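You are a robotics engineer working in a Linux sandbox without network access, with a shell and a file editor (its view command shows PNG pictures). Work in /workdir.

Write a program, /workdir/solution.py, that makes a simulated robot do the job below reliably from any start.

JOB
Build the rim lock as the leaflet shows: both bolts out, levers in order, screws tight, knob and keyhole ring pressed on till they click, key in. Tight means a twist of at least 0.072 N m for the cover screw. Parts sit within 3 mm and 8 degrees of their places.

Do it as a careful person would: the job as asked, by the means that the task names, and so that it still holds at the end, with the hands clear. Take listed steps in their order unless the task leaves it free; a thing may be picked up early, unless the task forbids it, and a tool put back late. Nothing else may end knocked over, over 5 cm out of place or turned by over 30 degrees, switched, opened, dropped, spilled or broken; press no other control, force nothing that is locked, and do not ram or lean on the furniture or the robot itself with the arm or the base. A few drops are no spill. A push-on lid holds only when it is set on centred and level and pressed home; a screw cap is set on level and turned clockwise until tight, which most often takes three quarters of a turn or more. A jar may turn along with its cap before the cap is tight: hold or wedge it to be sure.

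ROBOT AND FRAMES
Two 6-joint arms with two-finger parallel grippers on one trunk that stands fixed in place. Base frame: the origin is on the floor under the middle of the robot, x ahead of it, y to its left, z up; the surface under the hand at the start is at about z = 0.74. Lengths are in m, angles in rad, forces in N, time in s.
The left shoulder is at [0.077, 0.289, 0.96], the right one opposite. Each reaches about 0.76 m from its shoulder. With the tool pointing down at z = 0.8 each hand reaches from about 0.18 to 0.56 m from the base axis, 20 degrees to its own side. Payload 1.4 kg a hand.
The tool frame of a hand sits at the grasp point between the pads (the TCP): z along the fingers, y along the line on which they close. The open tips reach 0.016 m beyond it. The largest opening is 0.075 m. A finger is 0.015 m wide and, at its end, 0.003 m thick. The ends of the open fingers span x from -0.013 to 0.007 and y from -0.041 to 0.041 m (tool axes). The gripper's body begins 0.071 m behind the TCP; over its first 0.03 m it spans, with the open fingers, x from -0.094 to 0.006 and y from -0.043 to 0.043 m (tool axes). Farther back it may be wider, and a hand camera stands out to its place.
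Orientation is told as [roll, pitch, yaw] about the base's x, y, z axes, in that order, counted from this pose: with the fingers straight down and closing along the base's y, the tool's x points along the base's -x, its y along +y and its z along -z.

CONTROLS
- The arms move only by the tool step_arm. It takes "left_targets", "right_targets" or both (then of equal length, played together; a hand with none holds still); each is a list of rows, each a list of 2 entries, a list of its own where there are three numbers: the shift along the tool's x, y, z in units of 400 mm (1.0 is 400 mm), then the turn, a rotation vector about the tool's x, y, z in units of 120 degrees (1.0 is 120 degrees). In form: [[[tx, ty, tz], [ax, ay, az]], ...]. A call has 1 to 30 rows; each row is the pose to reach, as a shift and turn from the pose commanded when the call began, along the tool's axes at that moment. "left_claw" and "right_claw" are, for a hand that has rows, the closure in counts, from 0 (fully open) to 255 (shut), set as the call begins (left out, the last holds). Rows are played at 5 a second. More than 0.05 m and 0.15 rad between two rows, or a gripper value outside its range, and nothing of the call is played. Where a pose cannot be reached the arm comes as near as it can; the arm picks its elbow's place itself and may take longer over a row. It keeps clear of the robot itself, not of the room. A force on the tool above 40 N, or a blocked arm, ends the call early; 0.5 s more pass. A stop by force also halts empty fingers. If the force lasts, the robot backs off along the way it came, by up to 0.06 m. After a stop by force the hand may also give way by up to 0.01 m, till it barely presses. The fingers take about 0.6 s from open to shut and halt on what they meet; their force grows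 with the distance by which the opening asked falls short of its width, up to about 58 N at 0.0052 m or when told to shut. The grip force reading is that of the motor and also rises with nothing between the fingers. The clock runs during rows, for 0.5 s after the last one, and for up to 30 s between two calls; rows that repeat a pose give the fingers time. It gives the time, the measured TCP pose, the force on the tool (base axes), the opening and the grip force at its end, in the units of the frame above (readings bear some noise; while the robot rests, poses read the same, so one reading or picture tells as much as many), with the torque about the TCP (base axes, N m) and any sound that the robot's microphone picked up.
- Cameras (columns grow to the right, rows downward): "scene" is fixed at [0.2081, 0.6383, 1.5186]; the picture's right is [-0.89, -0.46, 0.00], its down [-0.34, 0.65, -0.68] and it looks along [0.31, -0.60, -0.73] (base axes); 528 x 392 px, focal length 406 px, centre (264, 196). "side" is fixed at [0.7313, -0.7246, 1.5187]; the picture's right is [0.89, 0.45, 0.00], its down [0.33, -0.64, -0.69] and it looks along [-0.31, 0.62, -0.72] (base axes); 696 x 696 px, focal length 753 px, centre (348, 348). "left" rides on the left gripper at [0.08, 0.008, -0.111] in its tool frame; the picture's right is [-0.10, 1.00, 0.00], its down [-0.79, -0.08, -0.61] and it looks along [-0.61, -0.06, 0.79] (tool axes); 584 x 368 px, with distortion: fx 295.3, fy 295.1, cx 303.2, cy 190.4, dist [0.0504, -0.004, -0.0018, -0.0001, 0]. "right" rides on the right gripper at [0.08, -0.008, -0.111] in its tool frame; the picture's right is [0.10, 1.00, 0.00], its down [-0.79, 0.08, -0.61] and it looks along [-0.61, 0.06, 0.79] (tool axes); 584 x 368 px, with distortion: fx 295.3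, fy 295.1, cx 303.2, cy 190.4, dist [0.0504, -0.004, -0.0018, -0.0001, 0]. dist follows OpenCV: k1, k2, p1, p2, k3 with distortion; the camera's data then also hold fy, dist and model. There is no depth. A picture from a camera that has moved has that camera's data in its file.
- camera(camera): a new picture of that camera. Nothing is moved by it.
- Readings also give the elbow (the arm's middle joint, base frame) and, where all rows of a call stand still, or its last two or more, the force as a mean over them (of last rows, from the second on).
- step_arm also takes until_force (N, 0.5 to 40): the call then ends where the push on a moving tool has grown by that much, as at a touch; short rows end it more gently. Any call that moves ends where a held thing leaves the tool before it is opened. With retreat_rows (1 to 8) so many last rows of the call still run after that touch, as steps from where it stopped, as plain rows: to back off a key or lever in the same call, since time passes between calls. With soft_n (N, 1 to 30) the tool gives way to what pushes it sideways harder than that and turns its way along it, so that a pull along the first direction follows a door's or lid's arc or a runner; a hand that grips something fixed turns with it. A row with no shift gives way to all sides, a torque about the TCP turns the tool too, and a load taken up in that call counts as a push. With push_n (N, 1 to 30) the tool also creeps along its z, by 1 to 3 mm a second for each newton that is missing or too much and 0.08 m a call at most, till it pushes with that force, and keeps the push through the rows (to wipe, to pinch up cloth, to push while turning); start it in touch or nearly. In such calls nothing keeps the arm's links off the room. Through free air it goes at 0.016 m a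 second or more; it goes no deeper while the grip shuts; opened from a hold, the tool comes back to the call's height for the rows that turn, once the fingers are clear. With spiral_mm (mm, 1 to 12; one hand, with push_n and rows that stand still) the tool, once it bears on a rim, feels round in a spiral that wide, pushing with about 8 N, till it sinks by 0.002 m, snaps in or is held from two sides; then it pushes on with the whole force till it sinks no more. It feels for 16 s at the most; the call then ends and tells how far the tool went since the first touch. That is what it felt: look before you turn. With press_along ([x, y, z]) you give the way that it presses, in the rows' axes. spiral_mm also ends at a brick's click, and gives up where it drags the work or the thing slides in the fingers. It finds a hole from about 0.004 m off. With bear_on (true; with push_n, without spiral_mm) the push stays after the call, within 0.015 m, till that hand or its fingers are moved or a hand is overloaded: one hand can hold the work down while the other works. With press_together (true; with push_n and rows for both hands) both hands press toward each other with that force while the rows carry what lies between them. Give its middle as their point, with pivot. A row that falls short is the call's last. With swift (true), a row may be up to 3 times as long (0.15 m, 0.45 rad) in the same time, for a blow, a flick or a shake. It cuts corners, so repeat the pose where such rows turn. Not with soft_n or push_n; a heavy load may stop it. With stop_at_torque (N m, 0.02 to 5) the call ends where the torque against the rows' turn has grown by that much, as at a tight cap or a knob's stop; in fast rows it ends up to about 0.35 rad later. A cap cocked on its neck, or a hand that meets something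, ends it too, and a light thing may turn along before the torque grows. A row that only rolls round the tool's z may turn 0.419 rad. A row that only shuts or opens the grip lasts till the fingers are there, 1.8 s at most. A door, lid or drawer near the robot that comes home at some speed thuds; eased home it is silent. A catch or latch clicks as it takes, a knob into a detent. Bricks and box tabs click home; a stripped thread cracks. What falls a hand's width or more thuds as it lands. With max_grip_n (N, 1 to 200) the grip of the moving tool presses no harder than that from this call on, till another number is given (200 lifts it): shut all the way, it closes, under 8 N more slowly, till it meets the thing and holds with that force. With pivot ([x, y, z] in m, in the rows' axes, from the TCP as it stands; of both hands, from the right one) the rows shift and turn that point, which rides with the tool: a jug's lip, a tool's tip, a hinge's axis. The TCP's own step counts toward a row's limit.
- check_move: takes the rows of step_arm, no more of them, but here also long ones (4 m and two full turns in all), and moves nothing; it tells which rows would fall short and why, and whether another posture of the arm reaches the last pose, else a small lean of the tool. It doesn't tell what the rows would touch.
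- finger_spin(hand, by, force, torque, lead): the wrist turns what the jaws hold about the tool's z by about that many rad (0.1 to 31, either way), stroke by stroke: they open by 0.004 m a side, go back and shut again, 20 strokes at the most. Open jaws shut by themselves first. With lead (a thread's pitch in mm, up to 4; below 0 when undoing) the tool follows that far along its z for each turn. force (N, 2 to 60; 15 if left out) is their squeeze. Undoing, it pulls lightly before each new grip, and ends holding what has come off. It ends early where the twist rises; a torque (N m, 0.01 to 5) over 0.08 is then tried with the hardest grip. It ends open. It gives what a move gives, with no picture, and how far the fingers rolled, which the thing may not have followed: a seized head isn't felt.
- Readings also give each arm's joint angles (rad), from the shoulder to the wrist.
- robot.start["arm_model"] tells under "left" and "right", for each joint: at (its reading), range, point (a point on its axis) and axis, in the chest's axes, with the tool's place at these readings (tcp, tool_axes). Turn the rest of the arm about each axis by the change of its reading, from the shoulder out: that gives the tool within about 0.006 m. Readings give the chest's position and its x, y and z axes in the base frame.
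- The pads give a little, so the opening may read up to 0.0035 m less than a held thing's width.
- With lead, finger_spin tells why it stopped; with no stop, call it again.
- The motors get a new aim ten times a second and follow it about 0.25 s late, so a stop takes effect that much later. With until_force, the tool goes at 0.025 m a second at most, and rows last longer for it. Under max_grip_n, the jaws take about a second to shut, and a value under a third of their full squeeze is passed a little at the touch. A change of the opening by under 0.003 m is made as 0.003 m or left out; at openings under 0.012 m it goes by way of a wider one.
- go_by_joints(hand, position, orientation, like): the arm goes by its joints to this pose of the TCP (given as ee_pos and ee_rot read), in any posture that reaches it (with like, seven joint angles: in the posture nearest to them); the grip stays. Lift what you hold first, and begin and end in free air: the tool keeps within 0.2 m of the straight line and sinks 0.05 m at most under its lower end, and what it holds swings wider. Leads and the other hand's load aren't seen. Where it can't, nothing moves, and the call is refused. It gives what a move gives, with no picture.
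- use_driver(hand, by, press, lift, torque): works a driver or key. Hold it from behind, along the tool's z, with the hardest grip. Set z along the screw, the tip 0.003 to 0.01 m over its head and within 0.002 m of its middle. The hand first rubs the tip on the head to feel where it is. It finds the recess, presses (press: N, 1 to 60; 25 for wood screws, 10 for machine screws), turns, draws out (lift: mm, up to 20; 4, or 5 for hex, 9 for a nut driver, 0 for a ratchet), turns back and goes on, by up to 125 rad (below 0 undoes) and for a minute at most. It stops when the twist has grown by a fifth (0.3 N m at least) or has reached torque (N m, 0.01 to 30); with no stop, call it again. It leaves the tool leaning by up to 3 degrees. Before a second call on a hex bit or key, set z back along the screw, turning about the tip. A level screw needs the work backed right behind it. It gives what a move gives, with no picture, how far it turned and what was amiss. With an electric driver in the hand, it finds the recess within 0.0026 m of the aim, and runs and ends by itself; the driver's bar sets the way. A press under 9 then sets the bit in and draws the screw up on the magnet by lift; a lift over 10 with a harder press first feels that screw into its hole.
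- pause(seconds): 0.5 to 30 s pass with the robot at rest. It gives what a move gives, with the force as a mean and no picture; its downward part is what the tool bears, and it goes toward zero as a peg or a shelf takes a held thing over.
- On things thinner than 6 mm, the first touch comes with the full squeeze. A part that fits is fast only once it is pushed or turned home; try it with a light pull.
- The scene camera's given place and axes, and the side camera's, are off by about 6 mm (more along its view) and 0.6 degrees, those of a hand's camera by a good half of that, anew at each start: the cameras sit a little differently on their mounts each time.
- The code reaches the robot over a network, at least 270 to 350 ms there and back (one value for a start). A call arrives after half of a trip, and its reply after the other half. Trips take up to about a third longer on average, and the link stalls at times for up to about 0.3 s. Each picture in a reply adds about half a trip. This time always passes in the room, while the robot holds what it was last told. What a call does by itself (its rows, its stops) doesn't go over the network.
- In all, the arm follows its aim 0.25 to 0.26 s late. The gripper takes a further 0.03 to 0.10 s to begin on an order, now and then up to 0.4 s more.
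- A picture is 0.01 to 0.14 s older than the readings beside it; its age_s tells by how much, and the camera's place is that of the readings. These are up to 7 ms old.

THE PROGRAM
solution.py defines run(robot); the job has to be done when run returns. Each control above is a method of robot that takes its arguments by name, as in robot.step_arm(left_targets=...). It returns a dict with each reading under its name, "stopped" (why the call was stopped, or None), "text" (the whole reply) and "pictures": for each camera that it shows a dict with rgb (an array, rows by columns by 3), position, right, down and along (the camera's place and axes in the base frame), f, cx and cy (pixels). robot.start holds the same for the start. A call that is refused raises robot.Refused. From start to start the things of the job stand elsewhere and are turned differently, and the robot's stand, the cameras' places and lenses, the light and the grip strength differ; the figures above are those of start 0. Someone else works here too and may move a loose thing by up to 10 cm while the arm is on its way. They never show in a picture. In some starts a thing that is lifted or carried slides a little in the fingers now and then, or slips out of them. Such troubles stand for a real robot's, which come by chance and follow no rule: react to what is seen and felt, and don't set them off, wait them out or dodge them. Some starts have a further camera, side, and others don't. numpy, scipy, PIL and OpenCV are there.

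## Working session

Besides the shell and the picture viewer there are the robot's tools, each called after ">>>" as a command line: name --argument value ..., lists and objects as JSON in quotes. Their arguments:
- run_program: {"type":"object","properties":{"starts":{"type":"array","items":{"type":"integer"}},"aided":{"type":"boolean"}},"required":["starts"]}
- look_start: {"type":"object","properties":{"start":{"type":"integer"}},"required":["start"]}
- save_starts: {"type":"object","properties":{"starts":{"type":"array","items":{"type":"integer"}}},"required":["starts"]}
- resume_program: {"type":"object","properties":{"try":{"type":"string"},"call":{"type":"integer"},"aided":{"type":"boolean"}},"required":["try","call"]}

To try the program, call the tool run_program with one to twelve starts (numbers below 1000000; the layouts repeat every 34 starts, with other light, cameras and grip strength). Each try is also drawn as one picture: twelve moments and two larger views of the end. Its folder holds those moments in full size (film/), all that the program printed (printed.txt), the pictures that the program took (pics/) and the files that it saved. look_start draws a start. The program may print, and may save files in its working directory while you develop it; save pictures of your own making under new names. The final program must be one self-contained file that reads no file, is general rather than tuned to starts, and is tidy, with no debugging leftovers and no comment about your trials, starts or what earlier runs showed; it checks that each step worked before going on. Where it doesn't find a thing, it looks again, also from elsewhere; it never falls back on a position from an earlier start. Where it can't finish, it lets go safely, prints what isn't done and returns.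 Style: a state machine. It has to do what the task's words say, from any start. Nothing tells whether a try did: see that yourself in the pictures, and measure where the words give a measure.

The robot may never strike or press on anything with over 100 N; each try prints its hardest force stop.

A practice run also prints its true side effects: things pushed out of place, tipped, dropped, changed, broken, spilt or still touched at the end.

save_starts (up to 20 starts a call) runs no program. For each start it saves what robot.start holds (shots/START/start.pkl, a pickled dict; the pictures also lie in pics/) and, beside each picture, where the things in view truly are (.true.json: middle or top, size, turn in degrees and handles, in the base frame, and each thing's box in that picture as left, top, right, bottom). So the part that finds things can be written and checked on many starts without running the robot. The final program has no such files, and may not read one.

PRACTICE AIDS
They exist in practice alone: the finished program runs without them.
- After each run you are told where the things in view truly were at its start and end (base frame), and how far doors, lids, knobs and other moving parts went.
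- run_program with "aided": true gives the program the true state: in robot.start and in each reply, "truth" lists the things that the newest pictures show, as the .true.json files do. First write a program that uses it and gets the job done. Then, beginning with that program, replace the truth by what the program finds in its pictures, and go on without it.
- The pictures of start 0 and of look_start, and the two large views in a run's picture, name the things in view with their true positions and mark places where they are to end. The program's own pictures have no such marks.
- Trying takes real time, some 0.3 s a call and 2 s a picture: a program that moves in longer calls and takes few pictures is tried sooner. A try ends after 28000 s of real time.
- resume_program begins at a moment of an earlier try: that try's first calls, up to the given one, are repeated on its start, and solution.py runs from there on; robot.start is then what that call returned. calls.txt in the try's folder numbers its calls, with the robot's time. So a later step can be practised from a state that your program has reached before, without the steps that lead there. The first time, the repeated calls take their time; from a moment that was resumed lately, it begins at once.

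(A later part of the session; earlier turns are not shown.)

```bash
cd /workdir && cp -r src bak/src_1750 && wc -l src/*.py && cat src/a_head.py src/f_arm.py
```

```text
    97 src/a_head.py
   271 src/b_shape.py
    87 src/c_shapes.py
   125 src/d_view.py
    71 src/d_wfit.py
   157 src/e_find.py
    65 src/e_kin.py
   358 src/f_arm.py
   218 src/g_parts.py
    84 src/h_calib.py
   204 src/i_bench.py
   248 src/j_plan.py
   130 src/k_hold.py
   190 src/k_hunt.py
    69 src/k_screw.py
   260 src/l_job.py
  2634 total
"""Builds the rim lock with two arms, guided by the hand cameras.

Lengths are in millimetres and poses are 4x4 matrices in the robot's base frame.
"""
import functools
import itertools
import re
from dataclasses import dataclass, field

import cv2
import numpy as np
from scipy import ndimage
from scipy.spatial import ConvexHull
from scipy.spatial.transform import Rotation

TABLE = 740.0
X, Y, Z = np.eye(3)
HAND_DOWN = np.diag([-1.0, 1.0, -1.0])


class Setback(Exception):
    """A step did not work out; the state machine may try it again."""


# ---------------------------------------------------------------- poses

def unit(v):
    return v / (np.linalg.norm(v, axis=-1, keepdims=True) + 1e-12)


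def rot(vector):
    return Rotation.from_rotvec(vector).as_matrix()


def turn(axis, degrees):
    return rot(np.asarray(axis) * np.radians(degrees))


def rotvec(matrix):
    return Rotation.from_matrix(matrix).as_rotvec()


def pose(p=(0, 0, 0), r=None):
    t = np.eye(4)
    t[:3, 3] = p
    if r is not None:
        t[:3, :3] = r
    return t


def flat(x, y, z, yaw=0.0):
    return pose((x, y, z), turn(Z, yaw))


def inv(t):
    return pose(-t[:3, :3].T @ t[:3, 3], t[:3, :3].T)


def apply(t, points):
    return np.asarray(points) @ t[:3, :3].T + t[:3, 3]


def apply_each(poses, points):
    return points @ np.swapaxes(poses[..., :3, :3], -1, -2) + poses[..., None, :3, 3]


def shifted(t, by):
    return pose(t[:3, 3] + by, t[:3, :3])


def nudged(t, twist, about):
    """Shifts t by twist[:3] and turns it by twist[3:] round the point `about`."""
    r = rot(twist[3:])
    return pose(about + twist[:3] + r @ (t[:3, 3] - about), r @ t[:3, :3])


def twist_between(a, b, point):
    """The shift of a point of a thing, and its turn, as it goes from pose a to pose b."""
    return np.r_[apply(b, point) - apply(a, point), rotvec(b[:3, :3] @ a[:3, :3].T)]


def angle_between(a, b):
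    return np.degrees(np.linalg.norm(rotvec(a[:3, :3] @ b[:3, :3].T)))


def heading(v):
    return np.degrees(np.arctan2(v[1], v[0]))


def steps(limit, step):
    return np.arange(-int(limit / step), int(limit / step) + 1) * step


def sigmas(shift, degrees):
    return np.r_[np.ones(3) * shift, np.radians(np.ones(3) * degrees)]



# ---------------------------------------------------------------- one arm

TIPS = 16 * Z


def hand_points(opening):
    """Points on the fingers, palm, wrist and camera, in the tool's frame."""
    points = []
    for z in (16, 14, 11, 8, 4, 0, -5, -11, -18, -26, -37, -50):
        back, front, inner, outer = (np.interp(-z, -FINGER[:, 0], column) for column in FINGER.T[1:])
        points += [(x, side * (opening / 2 + y), z) for x in np.linspace(back, front, 5 if z > 6 else 7)
                   for y in (inner, outer) for side in (1, -1)]
    points += itertools.product(np.linspace(-94, 9, 6), np.linspace(-48, 48, 6), [-55])
    points += itertools.product((-94, -44, 9), (-48, 48), (-80, -105))
    points += itertools.product((-85, -44, -5), (-38, 38), (-140, -200))
    points += itertools.product((40, 74, 102), (-20, 20), (-104, -132))
    return np.array(points)


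def hand_shapes(opening):
    return [(FINGERS[side], pose((0, side * opening / 2, 0))) for side in (1, -1)] + [(PALM, pose())]


def platform_gap(points):
    """How far points stay from the platform that the arms stand on."""
    return np.maximum(points[..., 0] - 160, points[..., 2] - 860)


def glide(start, end, stride=30.0, with_start=False):
    """Evenly spaced poses on the straight way from start to end."""
    shift, swing = end[:3, 3] - start[:3, 3], rotvec(end[:3, :3] @ start[:3, :3].T)
    count = int(max(np.linalg.norm(shift) / stride, np.linalg.norm(swing) / 0.1)) + 1
    return [nudged(start, np.r_[shift, swing] * k / count, start[:3, 3]) for k in range(not with_start, count + 1)]


def way_in(tools):
    """The direction from which the open hand comes to a thing that lies on the bench."""
    return unit(Z - 2 * tools[..., :3, 2])


def camera_pose(picture):
    axes = np.array([picture["right"], picture["down"], picture["along"]]).T
    return pose(np.array(picture["position"]) * 1000, Rotation.from_matrix(axes).as_matrix())


class Uncharted:
    """What is taken for granted about the bench until it has been surveyed."""
    HEADROOM = 90

    def roof(self, points):
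        return TABLE + 35

    def leaflet_gap(self, points):
        return LEAFLET_FOOT + LEAFLET_SLOPE * (points[..., 2] - TABLE) - points[..., 0]


class Arm:
    """Moves one hand in true coordinates and takes its pictures.

    The motors' readings are off by a constant angle and a little sag at each joint, and the
    camera and the shoulder sit a little off their mounts. `errors` holds all that once it has
    been measured. The first joint also has some play, which is kept track of as it turns.
    """
    SAFE_HEIGHT = TABLE + 125
    LAG = np.array([2.5, 3.5, 6.5, 6.5, 2.8, 3.0]) / 1000
    SHAKE = np.outer([1, -0.85, 0.7, -0.55, 0.4, -0.25, 0.1, 0], [8, 12, -11, 16, 12, 14]) / 1000
    ERROR_DOUBT = np.r_[np.radians([2.0] * 6), 5e-5, 8e-5, 2e-4, 2e-4, sigmas(0.8, 0.3), sigmas(5, 0.7)]
    PLAY = 0.0015
    STIFFNESS = np.array([80, 80, 80, 10, 10, 10]) * 1000.0
    ATTITUDES = [turn(Z, yaw) @ turn(Y, -tilt) @ turn(X, lean) @ HAND_DOWN
                 for yaw in range(-165, 180, 15) for tilt in (-20, -10, 0, 10, 20, 30) for lean in (-15, 0, 15)]

    def __init__(self, robot, side):
        self.robot, self.side = robot, side
        self.sign = 1 if side == "left" else -1
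        self.linkage = Linkage(robot.start["arm_model"][side], np.array(robot.start["chest position"]))
        self.swing, self.play_taken, self.clicked = 0.0, 0.0, False
        self.take(robot.start)
        self.lose_aim()
        self.mount = inv(self.reading) @ camera_pose(robot.start["pictures"][side])
        self.errors = np.zeros(len(self.ERROR_DOUBT))
        self.unload()
        self.ground = Uncharted()

    def take(self, reply):
        """Keeps the readings of a reply."""
        orientation = Rotation.from_euler("xyz", reply[f"{self.side}_ee_rot"]).as_matrix() @ HAND_DOWN
        reading = pose(np.array(reply[f"{self.side}_ee_pos"]) * 1000, orientation)
        swing = self.linkage.joints(reading)[0]
        self.swing, self.play_taken = swing, np.clip(self.play_taken + self.swing - swing, -self.PLAY, self.PLAY)
        self.reading = nudged(reading, np.r_[0, 0, 0, Z * self.play_taken], self.linkage.base)
        self.opening = reply[f"{self.side}_opening"] * 1000
        self.clicked |= bool(re.search("heard:.*(snap|click)", reply["text"]))
        self.reply = reply

    # ---- readings and true poses

    def camera(self, reading, errors):
        joints = self.linkage.joints(reading)
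        frames = self.linkage.frames(joints)
        weight = apply(reading, (-44, 0, -110))
        levers = [np.cross(f[:3, k], f[:3, 3] - weight)[2] for f, k in zip(frames[1:5], Linkage.AXES[1:5])]
        joints += errors[:6] + np.r_[0, errors[6:10] * levers, 0]
        camera = self.linkage.tool(joints) @ self.mount @ pose(errors[10:13], rot(errors[13:16]))
        return nudged(camera, errors[16:], self.linkage.base)

    def true_pose(self, reading):
        return self.camera(reading, self.errors) @ inv(self.mount)

    @property
    def tool(self):
        return self.true_pose(self.reading)

    def rough_joints(self, tools):
        shoulder = nudged(pose(), self.errors[16:], self.linkage.base)
        mount = self.mount @ pose(self.errors[10:13], rot(self.errors[13:16]))
        return self.linkage.joints(inv(shoulder) @ tools @ self.mount @ inv(mount)) - self.errors[:6]

    def leeway(self, tools):
        return self.linkage.leeway(self.rough_joints(tools))

    def reading_for(self, tool):
        if self.leeway(tool) < -3:
            raise Setback(f"a pose is out of the {self.side} arm's reach")
        reading = self.linkage.tool(self.rough_joints(tool))
        return reading @ inv(self.true_pose(reading)) @ tool

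    # ---- moves

    def lose_aim(self):
        self.aim, self.aim_known = self.reading, False

    def try_play(self, aims, **options):
        """Commands a row of poses, given as the motors read them, and tells whether it was played to its end."""
        for chunk in np.array_split(np.array(aims), (len(aims) - 1) // 30 + 1):
            rows = [[list(s[:3, 3] / 400), list(np.degrees(rotvec(s[:3, :3])) / 120)] for s in inv(self.aim) @ chunk]
            self.take(self.robot.step_arm(**{f"{self.side}_targets": rows}, **options))
            self.aim = chunk[-1]
            if self.reply["stopped"] or "out of reach" in self.reply["text"]:
                self.lose_aim()
                return False
        return True

    def play(self, aims, **options):
        if not self.try_play(aims, **options):
            raise Setback(self.reply["stopped"] or f"the {self.side} hand fell short of a pose")

    def compliance(self, tool, point=TIPS):
        """By how much each joint's aim has to lead for every newton that a point of the tool presses down."""
        frames = self.linkage.frames(self.rough_joints(tool) + self.errors[:6])
        arms = [np.cross(apply(frames[-1], point) - f[:3, 3], f[:3, k])[2] for f, k in zip(frames, Linkage.AXES)]
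        return np.nan_to_num(arms) / self.STIFFNESS

    def droop(self, tool):
        """By how much the load pulls each joint down."""
        return self.weight * self.compliance(tool, self.load.mean(0)) if self.weight else 0.0

    def aims_for(self, tools, forces=0.0, point=TIPS):
        """Aims that take the hand from the first of some poses through the others, pressing down with some forces.

        Each leads its pose by as much as friction, the load and the force hold the joints back.
        """
        joints, lags = self.linkage.joints(np.array([self.reading_for(tool) for tool in tools])), [np.zeros(6)]
        for turned in np.nan_to_num(np.diff(joints, axis=0)):
            lags.append(np.clip(lags[-1] + 2 * turned, -self.LAG, self.LAG))
        leads = lags - self.droop(tools[-1]) + np.outer(forces, self.compliance(tools[-1], point))
        return list(self.linkage.tool(joints + leads)[1:])

    def move(self, target, stride=15.0, force=0.0):
        self.follow(self.aims_for(glide(self.tool, target, stride, True), force))

    def rock(self, aims):
        """Plays aims that swing to and fro and die away, which leaves the first joint in the middle of its play."""
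        self.play(glide(self.aim, aims[0], 15.0) + aims[1:])
        self.play_taken = 0.0
        self.take(self.reply)

    def ease(self, target, *onward, force=0.0):
        """Goes to a pose, shakes the friction out of the joints there, and goes on through some further poses."""
        joints = self.linkage.joints(self.reading_for(target)) - self.droop(target)
        forces = force * np.linspace(0, 1, len(onward) + 1) ** 4
        self.rock([*self.linkage.tool(joints + np.r_[self.SHAKE[-1:], self.SHAKE]), *self.aims_for([target, *onward], forces)])

    def land(self, target, way, height, touch=False):
        """Comes straight down on a pose, and again if the fingertips end too far off. With `touch` they may stop on the table."""
        goal = shifted(target, -2 * touch * Z)
        for attempt in range(6):
            self.ease(*glide(shifted(goal, height * way), goal, 4.0, True))
            miss = twist_between(self.tool, target, TIPS)
            if touch:
                miss[2] = min(miss[2] + 1.0, 0)
            if np.linalg.norm(miss[:3] / (1.3, 1.3, 0.7)) < 1 + attempt / 5 or np.linalg.norm(miss[:3]) > 10:
                break
            goal = nudged(goal, 0.4 * miss, apply(goal, TIPS))
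        if np.linalg.norm(miss[:3]) > 4:
            raise Setback(f"something is in the way of the {self.side} hand")

    def press(self):
        """Presses straight down, harder and harder, till something clicks or the robot will press no more."""
        start, compliance = self.aim, self.compliance(self.tool)
        for force in (6, 10, 14, 18, 22, 26, 30, 33, 40):
            aim = self.linkage.tool(self.linkage.joints(start) + compliance * force)
            if not self.try_play(glide(self.aim, aim, 6.0) + [aim] * 2):
                return
            if self.clicked:
                break
        self.play(glide(self.aim, start, 10.0))

    def drag(self, by):
        """Bears lightly on what the fingertips touch, and draws it along."""
        start = self.tool
        self.move(start, force=3.0)
        self.move(shifted(start, by), 5.0, 3.0)
        self.move(shifted(self.tool, 20 * Z))

    def outline(self, joints):
        """Where the points of the hand and of its load truly are at some joint angles."""
        return apply(self.true_pose(self.linkage.tool(joints)), np.vstack([hand_points(self.opening), self.load]))

    def lifted(self, joints, rise, back):
        """Joint angles with the tool that much higher and nearer. At its limits the arm draws in and the wrist gives way."""
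        inward = -turn(Z, np.degrees(joints[0])) @ X
        options = self.linkage.joints(np.array([shifted(self.linkage.tool(joints), Z * rise + inward * (back + by))
                                                for by in np.linspace(0, rise, 8)]))
        bent = np.nan_to_num(options[:, 2], nan=-np.pi) > min(joints[2], self.linkage.STRETCHED + 0.06) - 1e-6
        chosen = options[bent.argmax()] if bent.any() else joints
        return np.clip(chosen, self.linkage.limits[:, 0] + 0.02, self.linkage.limits[:, 1] - 0.02)

    def route(self, start, end, level):
        """Joint angles for the way up, across and down. The hand and its load cross above a level, clear of the leaflet."""
        def climb(joints, back=0.0):
            rise = max(0.0, level - self.outline(joints)[:, 2].min())
            return [self.lifted(joints, by, back) for by in np.linspace(0, rise, int(rise / 20) + 2)]

        def leaflet_gap(way):
            return min(self.ground.leaflet_gap(self.outline(joints)).min() for joints in way)

        up, down = climb(start), climb(end)
        sweep = np.linspace(up[-1], down[-1], int(np.abs(down[-1] - up[-1]).max() / 0.09) + 2)
        for back in range(0, 200, 30):
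            across = [climb(joints, back)[-1] for joints in sweep]
            if leaflet_gap(across) > min(20, leaflet_gap([up[-1], down[-1]]) - 4):
                break
        return up, across, down[::-1]

    def travel(self, target):
        """Goes to a pose in free air, no higher than it takes to clear what lies beneath the way."""
        start, end = self.linkage.joints(self.reading), self.linkage.joints(self.reading_for(target))
        points = np.vstack([self.outline(joints) for joints in self.route(start, end, self.SAFE_HEIGHT)[1]])
        spare = (points[:, 2] - self.ground.roof(points)).min() - self.ground.HEADROOM
        up, across, down = self.route(start, end, self.SAFE_HEIGHT - max(spare, 0))
        if not self.aim_known:
            self.follow(self.linkage.tool(np.array(up)))
            self.regain_aim()
            up = up[-1:]
        self.follow(self.linkage.tool(np.array([*up[1:], *across, *down]) - self.droop(target)))

    def unload(self):
        self.load, self.weight = np.zeros((0, 3)), 0.0

    def follow(self, poses):
        self.play([aim for a, b in zip([self.aim, *poses], poses) for aim in glide(a, b, 40.0)])

    def regain_aim(self):
        """Commands an absolute pose, so that the relative rows count from a known one."""
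        angles = Rotation.from_matrix(self.aim[:3, :3] @ HAND_DOWN).as_euler("xyz")
        self.take(self.robot.go_by_joints(hand=self.side, position=list(self.aim[:3, 3] / 1000),
                                          orientation=list(angles)))
        self.aim_known = True

    def set_opening(self, width, force=200):
        claw = int(np.clip(round(255 * (1 - width / WIDEST)), 0, 255))
        for play in (self.try_play, self.play):
            if play([self.aim] * (4 if force > 8 else 8), max_grip_n=force, **{f"{self.side}_claw": claw}):
                break

    def open_wide(self):
        if self.opening < WIDEST - 1:
            self.set_opening(WIDEST)

    def withdraw(self):
        """Lets go of whatever the fingers may have caught, and takes them back and up as far as that can be done."""
        self.unload()
        self.try_play(glide(self.aim, self.reading))
        self.set_opening(self.opening + 4)
        self.try_play(glide(self.aim, shifted(self.reading, 30 * way_in(self.reading)), 8.0))

    @property
    def rest(self):
        return pose((230, self.sign * 400, 960), turn(Z, self.sign * 20) @ HAND_DOWN)

    @property
    def parked(self):
        return np.linalg.norm((self.tool - self.rest)[:3, 3]) < 40

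    def park(self):
        if not self.parked:
            self.travel(self.rest)

    # ---- pictures

    def place(self, view):
        """Sets the camera's pose and the hand's shapes of a picture by the present calibration."""
        view.camera = self.camera(view.reading, self.errors)
        view.hand = [(shape, inv(self.mount) @ where) for shape, where in view.shapes]

    def look(self):
        self.take(self.robot.pause(seconds=0.5))
        view = View(self.robot.camera(camera=self.side)["pictures"][self.side])
        view.arm, view.reading, view.shapes = self, self.reading, hand_shapes(self.opening)
        self.place(view)
        return view

    def find_eye(self, pictures):
        """Measures where the camera sits on the hand, from the mean of some pictures of the open fingers."""
        hand = pose(Z * 2 * TABLE)
        view = View(dict(pictures[0], rgb=np.mean([picture["rgb"] for picture in pictures], axis=0)), hand @ self.mount)
        match = Match([view], open_jaws(self.sign))
        jaws = match.search(hand, view.camera, steps(9, 0.6), steps(9, 0.6), steps(15, 1.5), [0], [0], [0])
        jaws = match.refine(jaws, view.camera, sigmas(4, 0.2), (2.5, 2, 1.5, 1, 0.7, 0.7, 0.7))
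        self.mount = inv(jaws) @ view.camera

    def vantages(self, spot, distances):
        """Reachable poses from which the camera has a spot in plain sight, and how poor each view is."""
        sight = self.mount[:3, :3] @ unit(np.array([0, -0.27, 1]))
        tools = np.array([pose(spot - r @ (self.mount[:3, 3] + sight * d), r) for d in distances for r in self.ATTITUDES])
        slants = np.degrees(np.arccos(-tools[:, 2, :3] @ sight))
        flaws = np.maximum(slants, 22) + np.repeat(distances, len(self.ATTITUDES)) / 8 - min(distances) / 8
        ok = self.leeway(tools) > 5
        points = apply_each(tools[ok], hand_points(WIDEST)[::3])
        ok[ok] = ((points[..., 2] > self.ground.roof(points) + 35) & (self.ground.leaflet_gap(points) > 15)
                  & (platform_gap(points) > 25)).all(1)
        return tools[ok], flaws[ok]

    def effort(self, tools):
        """Degrees by which the busiest joint has to turn to get to each pose."""
        return np.degrees(np.abs(self.rough_joints(tools) - self.linkage.joints(self.reading)).max(-1))

    def look_at(self, spot, distances):
        tools, flaws = self.vantages(spot, distances)
        if not len(tools):
            raise Setback(f"the {self.side} camera cannot be brought to a place")
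        self.travel(tools[np.argmin(flaws + 0.25 * self.effort(tools))])
        return self.look()

    def stereo(self, spot, distances):
        """Two poses that see a spot from well apart, and how poor the pair is."""
        tools, flaws = self.vantages(spot, distances)
        if not len(tools):
            return np.inf, []
        sights = unit(apply_each(tools, self.mount[None, :3, 3])[:, 0] - spot)
        some = np.argsort(flaws + 0.05 * self.effort(tools))[:400]
        apart = np.degrees(np.arccos(np.clip(sights[some] @ sights[some].T, -1, 1)))
        joints = np.degrees(self.rough_joints(tools[some]))
        costs = (flaws[some, None] + flaws[some] + 1.5 * np.maximum(32 - apart, 0)
                 + 0.05 * np.abs(joints[:, None] - joints).max(-1))
        return costs.min(), tools[some[list(np.unravel_index(costs.argmin(), costs.shape))]]
```

```bash
cd /workdir && cat src/g_parts.py src/k_hold.py
```

```text
# ---------------------------------------------------------------- the parts and how to hold them

PAD = np.array([(x, 0, z) for z in np.arange(16, -12, -0.25) for x in np.arange(-27, 5.6, 0.25)
                if x >= -5.2 - (16 - z) * 0.8])
TILTS = steps(60, 7.5)
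SPINS = [flat(0, 0, 0, yaw) for yaw in range(0, 360, 15)]


@dataclass
class Grip:
    tool: np.ndarray    # the tool's pose in the part's frame
    width: float
    slack: float        # how much wider than that the fingers come to it
    cost: float
    final: bool         # the part can be put home in this grip


def pinches(point, across, width, beyond, cost=0.0, final=True, down=-Z, tilts=TILTS, leans=(0,), slack=8.0):
    """Grips that close along `across` on a point, with the fingertips that far beyond it."""
    grips = []
    for tilt in tilts:
        r = turn(Y, tilt)
        depths = PAD @ r[2]
        spot = PAD[np.abs(depths - depths.max() + beyond) < 0.2].mean(0)
        for y, lean in itertools.product((across, -across), leans):
            axes = np.c_[np.cross(y, down), y, down] @ turn(X, lean)
            grips.append(Grip(pose(point - axes @ r @ spot, axes @ r), width, slack,
                              cost + (lean / 12) ** 2, final and not lean))
    return grips


def round_about(point, width, beyond, yaws, cost=0.0):
    return [grip for yaw in yaws for grip in pinches(point, turn(Z, yaw) @ X, width, beyond, cost)]


def any_way(point, across, width, beyond, cost=1.0, down=-Z):
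    """Grips from all sides on a line through a part. They only serve to carry it."""
    return [grip for quarter in range(4) for grip in pinches(point, across, width, beyond, cost, False,
                                                             turn(across, 90 * quarter) @ down, steps(45, 15), (-15, 0, 15))]


def askew(point, width, beyond, down):
    """Grips on a lying rod that bring it round as the fingers close."""
    return [grip for skew in (-40, -20, 20, 40)
            for grip in pinches(point, turn(down, skew) @ X, width, beyond, 1.5 + (skew / 25) ** 2, False, down,
                                steps(45, 15), (-15, 0, 15), 10 + abs(skew) / 4)]


def lying(shape, rotation=np.eye(3), height=0.0):
    """The pose in which a shape, so turned, rests with its middle over the origin."""
    corners = np.vstack(shape.corners) @ rotation.T
    low, high = corners.min(0), corners.max(0)
    return pose((*-(low + high)[:2] / 2, height - low[2]), rotation)


@dataclass(eq=False)
class Thing:
    """Something on the bench, and how to know it in a picture."""
    name: str
    shape: Shape
    colour: str
    rests: list = None          # poses in which it may lie, the likeliest first
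    mark: Shape = None          # the piece of it that has the colour, if not all
    ground: str = "table"       # what is seen round that piece; None for anything else
    cue: str = "shade"          # what shows its edges best against the table
    rock: float = 0.0           # mm and degrees by which it may lie off its resting pose
    twins: list = None          # turns that leave it as it was
    where: np.ndarray = None
    tumbled: bool = False       # it lies in none of its resting poses

    def __post_init__(self):
        self.rests = self.rests or [lying(self.shape)]
        self.twins = np.array(self.twins or [pose()])

    @property
    def middle(self):
        return apply(self.where, self.shape.centre)

    @property
    def looseness(self):
        """The spread of its pose, in base axes, about a fair guess of where it lies."""
        return sigmas((5, 5, self.rock or 0.3), (self.rock or 0.2, self.rock or 0.2, 8))

    @property
    def least_score(self):
        """The share of its edges that has to show for it to count as seen."""
        return {"steel": 0.15, "brass": 0.35, "any": 0.45}.get(self.colour, 0.28)

    def nearest_rest(self, where):
        """The resting pose that is nearest to a fitted one."""
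        rest, twin = min(itertools.product(self.rests, self.twins), key=lambda pair: np.linalg.norm(
            (pair[0][2] - (where @ pair[1])[2] + (0, 0, 0, TABLE)) * (50, 50, 50, 1)))
        turned = (where @ twin)[:3, :3] @ rest[:3, :3].T
        place = flat(0, 0, TABLE, heading(turned[:2, 0] + turned[1::-1, 1] * (1, -1))) @ rest @ inv(twin)
        return shifted(place, (apply(where, self.shape.centre) - apply(place, self.shape.centre)) * (1, 1, 0))

    def rests_at(self, where, within):
        """Tells whether a pose is within about so many mm of a resting one."""
        shift, angle = self.apart(where, self.nearest_rest(where))
        return shift < within + self.rock and angle < within * (2 + 40 / self.shape.radius) + self.rock

    def at_rest(self, where):
        return where if self.rock or self.tumbled else self.nearest_rest(where)

    def lay(self, where, within):
        """Takes it to lie at a pose, or in the nearest resting pose if that is within so many mm."""
        self.tumbled = not self.rests_at(where, within)
        self.where = self.at_rest(where)

    def is_round(self, where):
        return len(self.twins) >= len(SPINS) and abs(where[2, 2]) > 0.9

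    def apart(self, a, b):
        """By how many mm and degrees two poses of it differ."""
        shift = np.linalg.norm(twist_between(a, b, self.shape.centre)[:3])
        if len(self.twins) >= len(SPINS):
            cosine = a[:3, 2] @ b[:3, 2]
            return shift, np.degrees(np.arccos(min(1.0, abs(cosine) if self.shape in (SPRING, RING) else cosine)))
        return shift, min(angle_between(a @ twin, b) for twin in self.twins)


@dataclass(eq=False)
class Part(Thing):
    """A piece of the lock, and how it goes in."""
    home: np.ndarray = None     # its pose in the case's frame
    entry: float = 0.0          # how far above its home it begins to be guided
    drop: float = 0.0           # how far above its home the fingers may stop
    enough: float = 2.5         # up to this far above its home it may be let go
    weight: float = 0.2
    slides: bool = False        # nothing holds it in its place along its x
    tip: tuple = (0, 0, 0)      # the point of it that has the least room going in
    grips: list = None
    finish: str = None          # "screw" or "press", if it has to be made fast
    failed_grips: list = field(default_factory=list)
    fast: bool = False
    fitted: bool = False

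    def is_in(self, home):
        """Tells whether it has gone into its place, whether or not it has been made fast."""
        shift = twist_between(home, self.where, self.shape.centre)
        proud = self.enough + 1 if self.finish else 2.1 + self.drop / 2
        return np.hypot(*shift[:2]) < 2.4 and -2.5 < shift[2] < proud and self.apart(home, self.where)[1] < 6.5

    def shunned(self, tools):
        """An extra cost on the grips that are like one that has failed."""
        return sum(1.5 * np.exp(((tools[:, :3, :3] * t[:3, :3]).sum((1, 2)) - 3) * 4) for t in self.failed_grips)


def fixtures():
    return (Thing("case", CASE, "dark", [pose()], mark=Shape(box(-75, 75, -56, 56, 8, RIM)), ground="warm"),
            Thing("lever rack", RACK, "warm"), Thing("spindle stand", STAND, "warm"),
            Thing("screwdriver", DRIVER, "any", [lying(DRIVER, turn(Y, 92))], twins=SPINS))


def works():
    """The parts that go into the case, in the leaflet's order."""
    yield Part("deadbolt", DEADBOLT, "brass", home=pose((*PIVOT, FLOOR)), entry=19, weight=1.45, slides=True, tip=(30, 0, 0),
               grips=pinches((78, 0, 9), Y, 24, 3) + pinches((101, 0, 10), Y, 24, 2, 1)
               + pinches((88.5, 0, 10), X, 36.1, 4, 0.3) + any_way((80, 0, 8), Y, 24, 3)
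               + any_way((80, 0, 8), Z, 16, 3, down=Y) + any_way((35, 0, 1.5), Y, 20, 2, 2))
    tail = Shape(Prism(arc(0, 0, 9.5, 98, 262) + [(31, -13.8), (31, 10), (20.3, 12.3)], 0, 3))
    flat_grips = (pinches((42, 0, 1.5), Y, 28, 2.0) + pinches((42, 0, 1.5), Y, 28, 1.3, 0.5)
                  + pinches((12.4, 0, 1.5), X, 43.8, 1.3, 3, False, slack=4.5)
                  + pinches((60, 0, 1.5), X, 8, 1.3, 3.5, False, slack=4.5)
                  + any_way((42, 0, 1.5), Y, 28, 2.5, 2) + any_way((55, 0, 1.5), Y, 28, 1.5, 2)
                  + any_way((0, 0, 1.5), Y, 19.2, 1.5, 2) + any_way((20, 0, 1.5), Z, 3, 0.5, 2, Y))
    for k, colour in enumerate(("red", "yellow", "green", "blue", "white")):
        yield Part(f"{colour} lever", LEVER, colour, [lying(LEVER, height=14), lying(LEVER)], tail, None,
                   home=pose((*PIVOT, 15 + 3 * k)), entry=16 - 3 * k, drop=0.3, enough=min(4, 14.4 - 3 * k), weight=0.4,
                   grips=flat_grips)
    yield Part("latch", LATCH, "brass", home=pose((-55.5, LATCH_LINE, FLOOR)), entry=19, weight=0.85, slides=True, tip=(85, 0, 0),
               grips=pinches((66, 0, 1.8), Y, 10, 1.8, 0.5) + pinches((127.5, 7, 11), X, 34, 2.5, 0.5)
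               + any_way((119, 0, 8), Y, 20, 3, 0.5) + any_way((119, 0, 8), Z, 16, 3, down=Y)
               + any_way((85, 0, 1.8), Y, 10, 1.8))
    yield Part("follower", FOLLOWER, "brass", home=flat(*HUB, FLOOR, -90), entry=9, enough=3,
               grips=round_about((0, 0, 15.3), 17.8, 2.7, range(0, 180, 15), 0.4)
               + round_about((0, 0, 13), 17.8, 4, range(60, 121, 15)) + any_way((0, 0, 9), Y, 17.8, 3)
               + any_way((0, 0, 9), Z, 18, 3, down=Y) + any_way((23, 0, 9.5), Y, 7, 2.5, 2))
    yield Part("spring", SPRING, "steel", [lying(SPRING, turn(Y, 90), 0.4)], cue="tint",
               twins=[spin @ pose(r=turn(X, flip)) for spin in SPINS[::2] for flip in (0, 180)],
               home=pose((40.5, LATCH_LINE, 21.5), turn(Y, 90)), entry=12.5, drop=2, enough=4.5,
               grips=pinches((0, 0, 0), Y, 12, 2.5, down=X) + pinches((0, 0, 0), Y, 12, 2.5, 0.7, down=X, slack=4.5)
               + any_way((0, 0, 8), Y, 12, 3) + pinches((0, 0, 0), Z, 27, 3.5, 2, False, down=X))


def trim():
    """The cover and what goes onto it, in the leaflet's order."""
    yield Part("cover", COVER, "dark", [lying(COVER, height=8)], rock=12, home=pose((0, 0, RIM)), entry=4.3,
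               enough=2, weight=2.9, tip=(-46, 0, 0),
               grips=[grip for off in steps(75, 15) for grip in round_about((*HUB, 9), 23.8, 5, [22 + off], (off / 35) ** 2)])
    level = turn(X, 79.5) @ -Z
    by_head = (pinches((0, 0, 15.9), X, 8.8, 3.5, tilts=[0]) + pinches((0, 0, 15.9), X, 8.8, 4, 1, down=level)
               + pinches((0, 0, 6.5), X, 4.9, 2.4, 0.5, False, level, leans=(-15, 0, 15))
               + pinches((0, 0, 15.9), X, 8.8, 2.5, 1.2, False, level, leans=(-20, -10, 10, 20))
               + askew((0, 0, 7), 4.9, 2.4, level))
    for name, hole in zip(("first", "second"), SCREW_HOLES):
        yield Part(f"{name} screw", SCREW, "steel", [lying(SCREW, turn(X, -79.5))], cue="tint", twins=SPINS,
                   home=pose((*hole, LID - 14)), entry=14, drop=6, enough=8.5, grips=by_head, finish="screw")
    yield Part("spindle", SPINDLE, "steel", twins=SPINS[::6], home=flat(*HUB, FLOOR), entry=33.5, enough=6,
               grips=round_about((0, 0, 47), 7.7, 7, range(0, 90, 15)) + pinches((0, 0, 49), X, 7.7, 3.5, 1, down=Y)
               + any_way((0, 0, 20), X, 8, 3.5))
    yield Part("rose", ROSE, "brass", twins=SPINS, home=pose((*HUB, LID)), entry=11.5, enough=4, weight=0.45,
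               grips=pinches((0, 0, 1.2), X, 46, 1.2) + pinches((0, 0, 1.2), X, 46, 3, 1, False, Z)
               + pinches((0, 0, 1.2), X, 46, 3, 2, False, Y))
    yield Part("keyhole ring", RING, "brass", twins=[spin @ flip for spin in SPINS for flip in (pose(), pose(9 * Z, turn(X, 180)))],
               home=pose((*RING_SEAT, LID)), entry=4.2, finish="press",
               grips=pinches((0, 0, 6.3), X, 32, 3.2) + pinches((0, 0, 4.5), X, 32, 3, 1, False, Y))
    yield Part("knob", KNOB, "white", twins=SPINS, home=pose((*HUB, 45.5)), entry=20.5, enough=15, weight=1.4, finish="press",
               grips=pinches((0, 0, 32.3), X, 48.8, 10) + any_way((0, 0, 32.3), X, 48.8, 8) + any_way((0, 0, 8), X, 22.4, 4)
               + [grip for slope, width in ((30, 45.2), (45, 41.3), (60, 36.9)) for grip in pinches(
                   (0, 0, 32.3), turn(Y, slope) @ X, width, 8, slope / 12, False, turn(Y, slope) @ -Z, steps(75, 7.5))])
    level = turn(X, 97) @ -Z
    yield Part("key", KEY, "steel", [lying(KEY, turn(X, -97))], cue="tint", home=pose((*KEYHOLE, FLOOR)), entry=26, enough=3,
               grips=pinches((0, 0, 76), Y, 3.6, 13) + pinches((0, 0, 73.5), X, 32, 7, 0.5)
               + [grip for z in (38, 26) for grip in pinches((0, 0, z), X, 6, 4, (38 - z) / 12, False, level, leans=steps(30, 10))]
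               + askew((0, 0, 38), 6, 4, level) + any_way((0, 0, 38), X, 6, 3, 1.5) + any_way((0, 0, 38), Y, 6, 3, 1.5))


# ---------------------------------------------------------------- a part in a hand

def track(match, guess, frame, doubt, *searches):
    """Score and pose of a thing that most likely lies at the guess, but may have moved within some ranges."""
    spreads = (1.5, 1, 0.7, 0.7)
    near = match.refine(guess, frame, doubt, spreads)
    best = match.score(near), near
    bar = 1.15 * best[0] + 0.03
    for ranges in searches:
        far = match.refine(match.search(guess, frame, *ranges), frame, 3 * doubt, spreads)
        if (score := match.score(far)) > bar:
            best, bar = (score, far), score
    return best


class Hold:
    """A part between the fingers of one hand."""
    SPOTS = np.dstack(np.meshgrid(steps(4, 0.25), steps(4, 0.25)))
    SWINGS, BEARING, TURNING = (2.0, 3.5, 5.0, 5.0), 0.4, 1.15

    def __init__(self, bench, arm, part, grip, where):
        """Shuts the fingers on a part that is at `where`."""
        self.bench, self.arm, self.part, self.grip = bench, arm, part, grip
        off = inv(arm.tool) @ where @ grip.tool
        self.in_hand = self.seat = pose(off[:3, 3] * (1, 0, 1), rot(rotvec(off[:3, :3]) * Y)) @ inv(grip.tool)
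        arm.clicked = part.fast = False
        self.centre_search((0, 0))
        if grip.width < 13:
            arm.set_opening(0, 3)
        arm.set_opening(0)

    def bear(self):
        self.arm.load, self.arm.weight = apply(self.in_hand, self.part.shape.some(200)), self.part.weight

    @property
    def where(self):
        return self.arm.tool @ self.in_hand

    @property
    def firm(self):
        return max(0.85 * self.grip.width - 3, 0.6) < self.arm.opening < self.grip.width + 2

    def tool_for(self, where):
        return where @ inv(self.in_hand)

    def inspect(self, view):
        """Measures how the part sits in the fingers, starting from where it was last seen to come to rest."""
        tool, where = self.arm.tool, self.arm.tool @ self.seat
        up = (where[:3, :3] @ self.part.home[2, :3]) if self.grip.final else Z
        frame = pose(apply(tool, Z * 10), np.c_[unit(np.cross(tool[:3, 1], up)), tool[:3, 1],
                                                unit(np.cross(np.cross(tool[:3, 1], up), tool[:3, 1]))])
        slips = [(steps(6, 1), steps(1, 1), steps(6, 2), [0], steps(12, 2), steps(2, 2)),
                 (steps(2, 1), steps(1, 1), steps(2, 2), [0], steps(6, 2), steps(20, 1))]
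        score, where = track(self.bench.match([view], self.part, where), where, frame,
                             sigmas((0.7, 0.4, 0.6), (0.7, 1.5, 1.5)), *slips * (self.part.shape.radius > 20))
        self.in_hand = inv(tool) @ where
        shift, angle = self.part.apart(self.seat, self.in_hand)
        if self.part.shape.radius > 20 and (shift > 1.5 or angle > 2.5):
            self.seat = self.in_hand
        self.part.where = None
        self.bear()
        return score

    # ---- feeling it into its place

    def offset(self, home):
        return apply(self.where, self.part.tip) - apply(home, self.part.tip)

    def centre_search(self, spot):
        """Sets how likely the way in is to lie at each of the spots."""
        self.belief = 1 / (1 + ((self.SPOTS - spot) ** 2).sum(-1) / 4) ** 2

    def stir(self, home, spot, heights, swings, forces):
        """Circles about a spot at some heights, twisting a little and bearing down, and tells where the part ends up."""
        part, arm, phases = self.part, self.arm, self.TURNING * np.arange(len(heights))
        tip = apply(home, part.tip)
        twist = min(0.8 / np.linalg.norm((apply(home, part.shape.skin) - tip)[:, :2], axis=1).max(), 0.09) / 4
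        tools = [self.tool_for(nudged(home, np.r_[spot + swing * np.array([np.cos(phase), np.sin(phase)]),
                                                  height, 0, 0, twist * swing * np.sin(0.7 * phase)], tip))
                 for height, swing, phase in zip(heights, swings, phases)]
        arm.rock(arm.aims_for([arm.tool, *tools], np.r_[0, forces], apply(self.in_hand, part.tip)))
        return self.offset(home)

    def tap(self, home, spot, rim, swing):
        """Comes down on a rim, and slides over it in a widening spiral with a light load."""
        rows = np.arange(28)
        return self.stir(home, spot, rim + np.interp(rows, (0, 2, 20, 27), (3, -1, -1, -2.5)),
                         np.interp(rows, (1, 18, 21, 27), (0, swing, swing, 0)),
                         np.interp(rows, (0, 2, 20, 27), (0, self.BEARING, self.BEARING, 1)))

    def push(self, home, start):
        rows = np.arange(10)
        return self.stir(home, start[:2], np.interp(rows, (-1, 4), (start[2], max(start[2] - 6, self.part.drop))),
                         np.interp(rows, (-1, 3, 9), (0, 1.5, 0)), np.interp(rows, (2, 8), (0, 1)))

    def feel_in(self, home):
        """Works the part down as far as it goes, trying again beside where it is held up, and tells whether it is in."""
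        part, height = self.part, self.part.entry
        for swing in self.SWINGS:
            spot = self.SPOTS.reshape(-1, 2)[ndimage.gaussian_filter(self.belief, 2).argmax()]
            at = self.tap(home, spot, height, swing)
            if height - at[2] > 4:
                self.centre_search(at[:2])
            while height - at[2] > 1.5 and at[2] > part.drop + 0.5:
                height, at = at[2], self.push(home, at)
            if (height := at[2]) < part.enough:
                return True
            self.belief *= 1 - 0.6 * np.exp(-((self.SPOTS - spot) ** 2).sum(-1) / swing) * (swing > 2)
        return False

    def line_up(self, home):
        """Shifts a bolt, which is free to slide in its place, till it stands out as far as it should."""
        for _ in range(5):
            if abs(short := 0.4 - self.offset(home) @ home[:3, 0]) < 0.7:
                break
            goal = shifted(self.arm.tool, short * home[:3, 0] - Z)
            self.arm.ease(*glide(shifted(goal, 5 * Z), goal, 2.0, True), force=0.5)

    def let_go(self, way):
        """Opens the fingers as far as there is room, and takes them away."""
        arm = self.arm
        self.part.where, self.part.fast = self.where, arm.clicked
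        arm.play([arm.reading] * 2)
        openings = np.minimum(self.grip.width + np.arange(RELEASE, 12, 1.5), WIDEST)
        room = gaps(hand_at(arm.tool[None], openings), self.bench.others(self.part)).min(1)
        arm.set_opening(openings[np.argmax(np.minimum(room, (openings - self.grip.width) / 2))])
        arm.unload()
        arm.move(shifted(arm.tool, way), 8.0)
```

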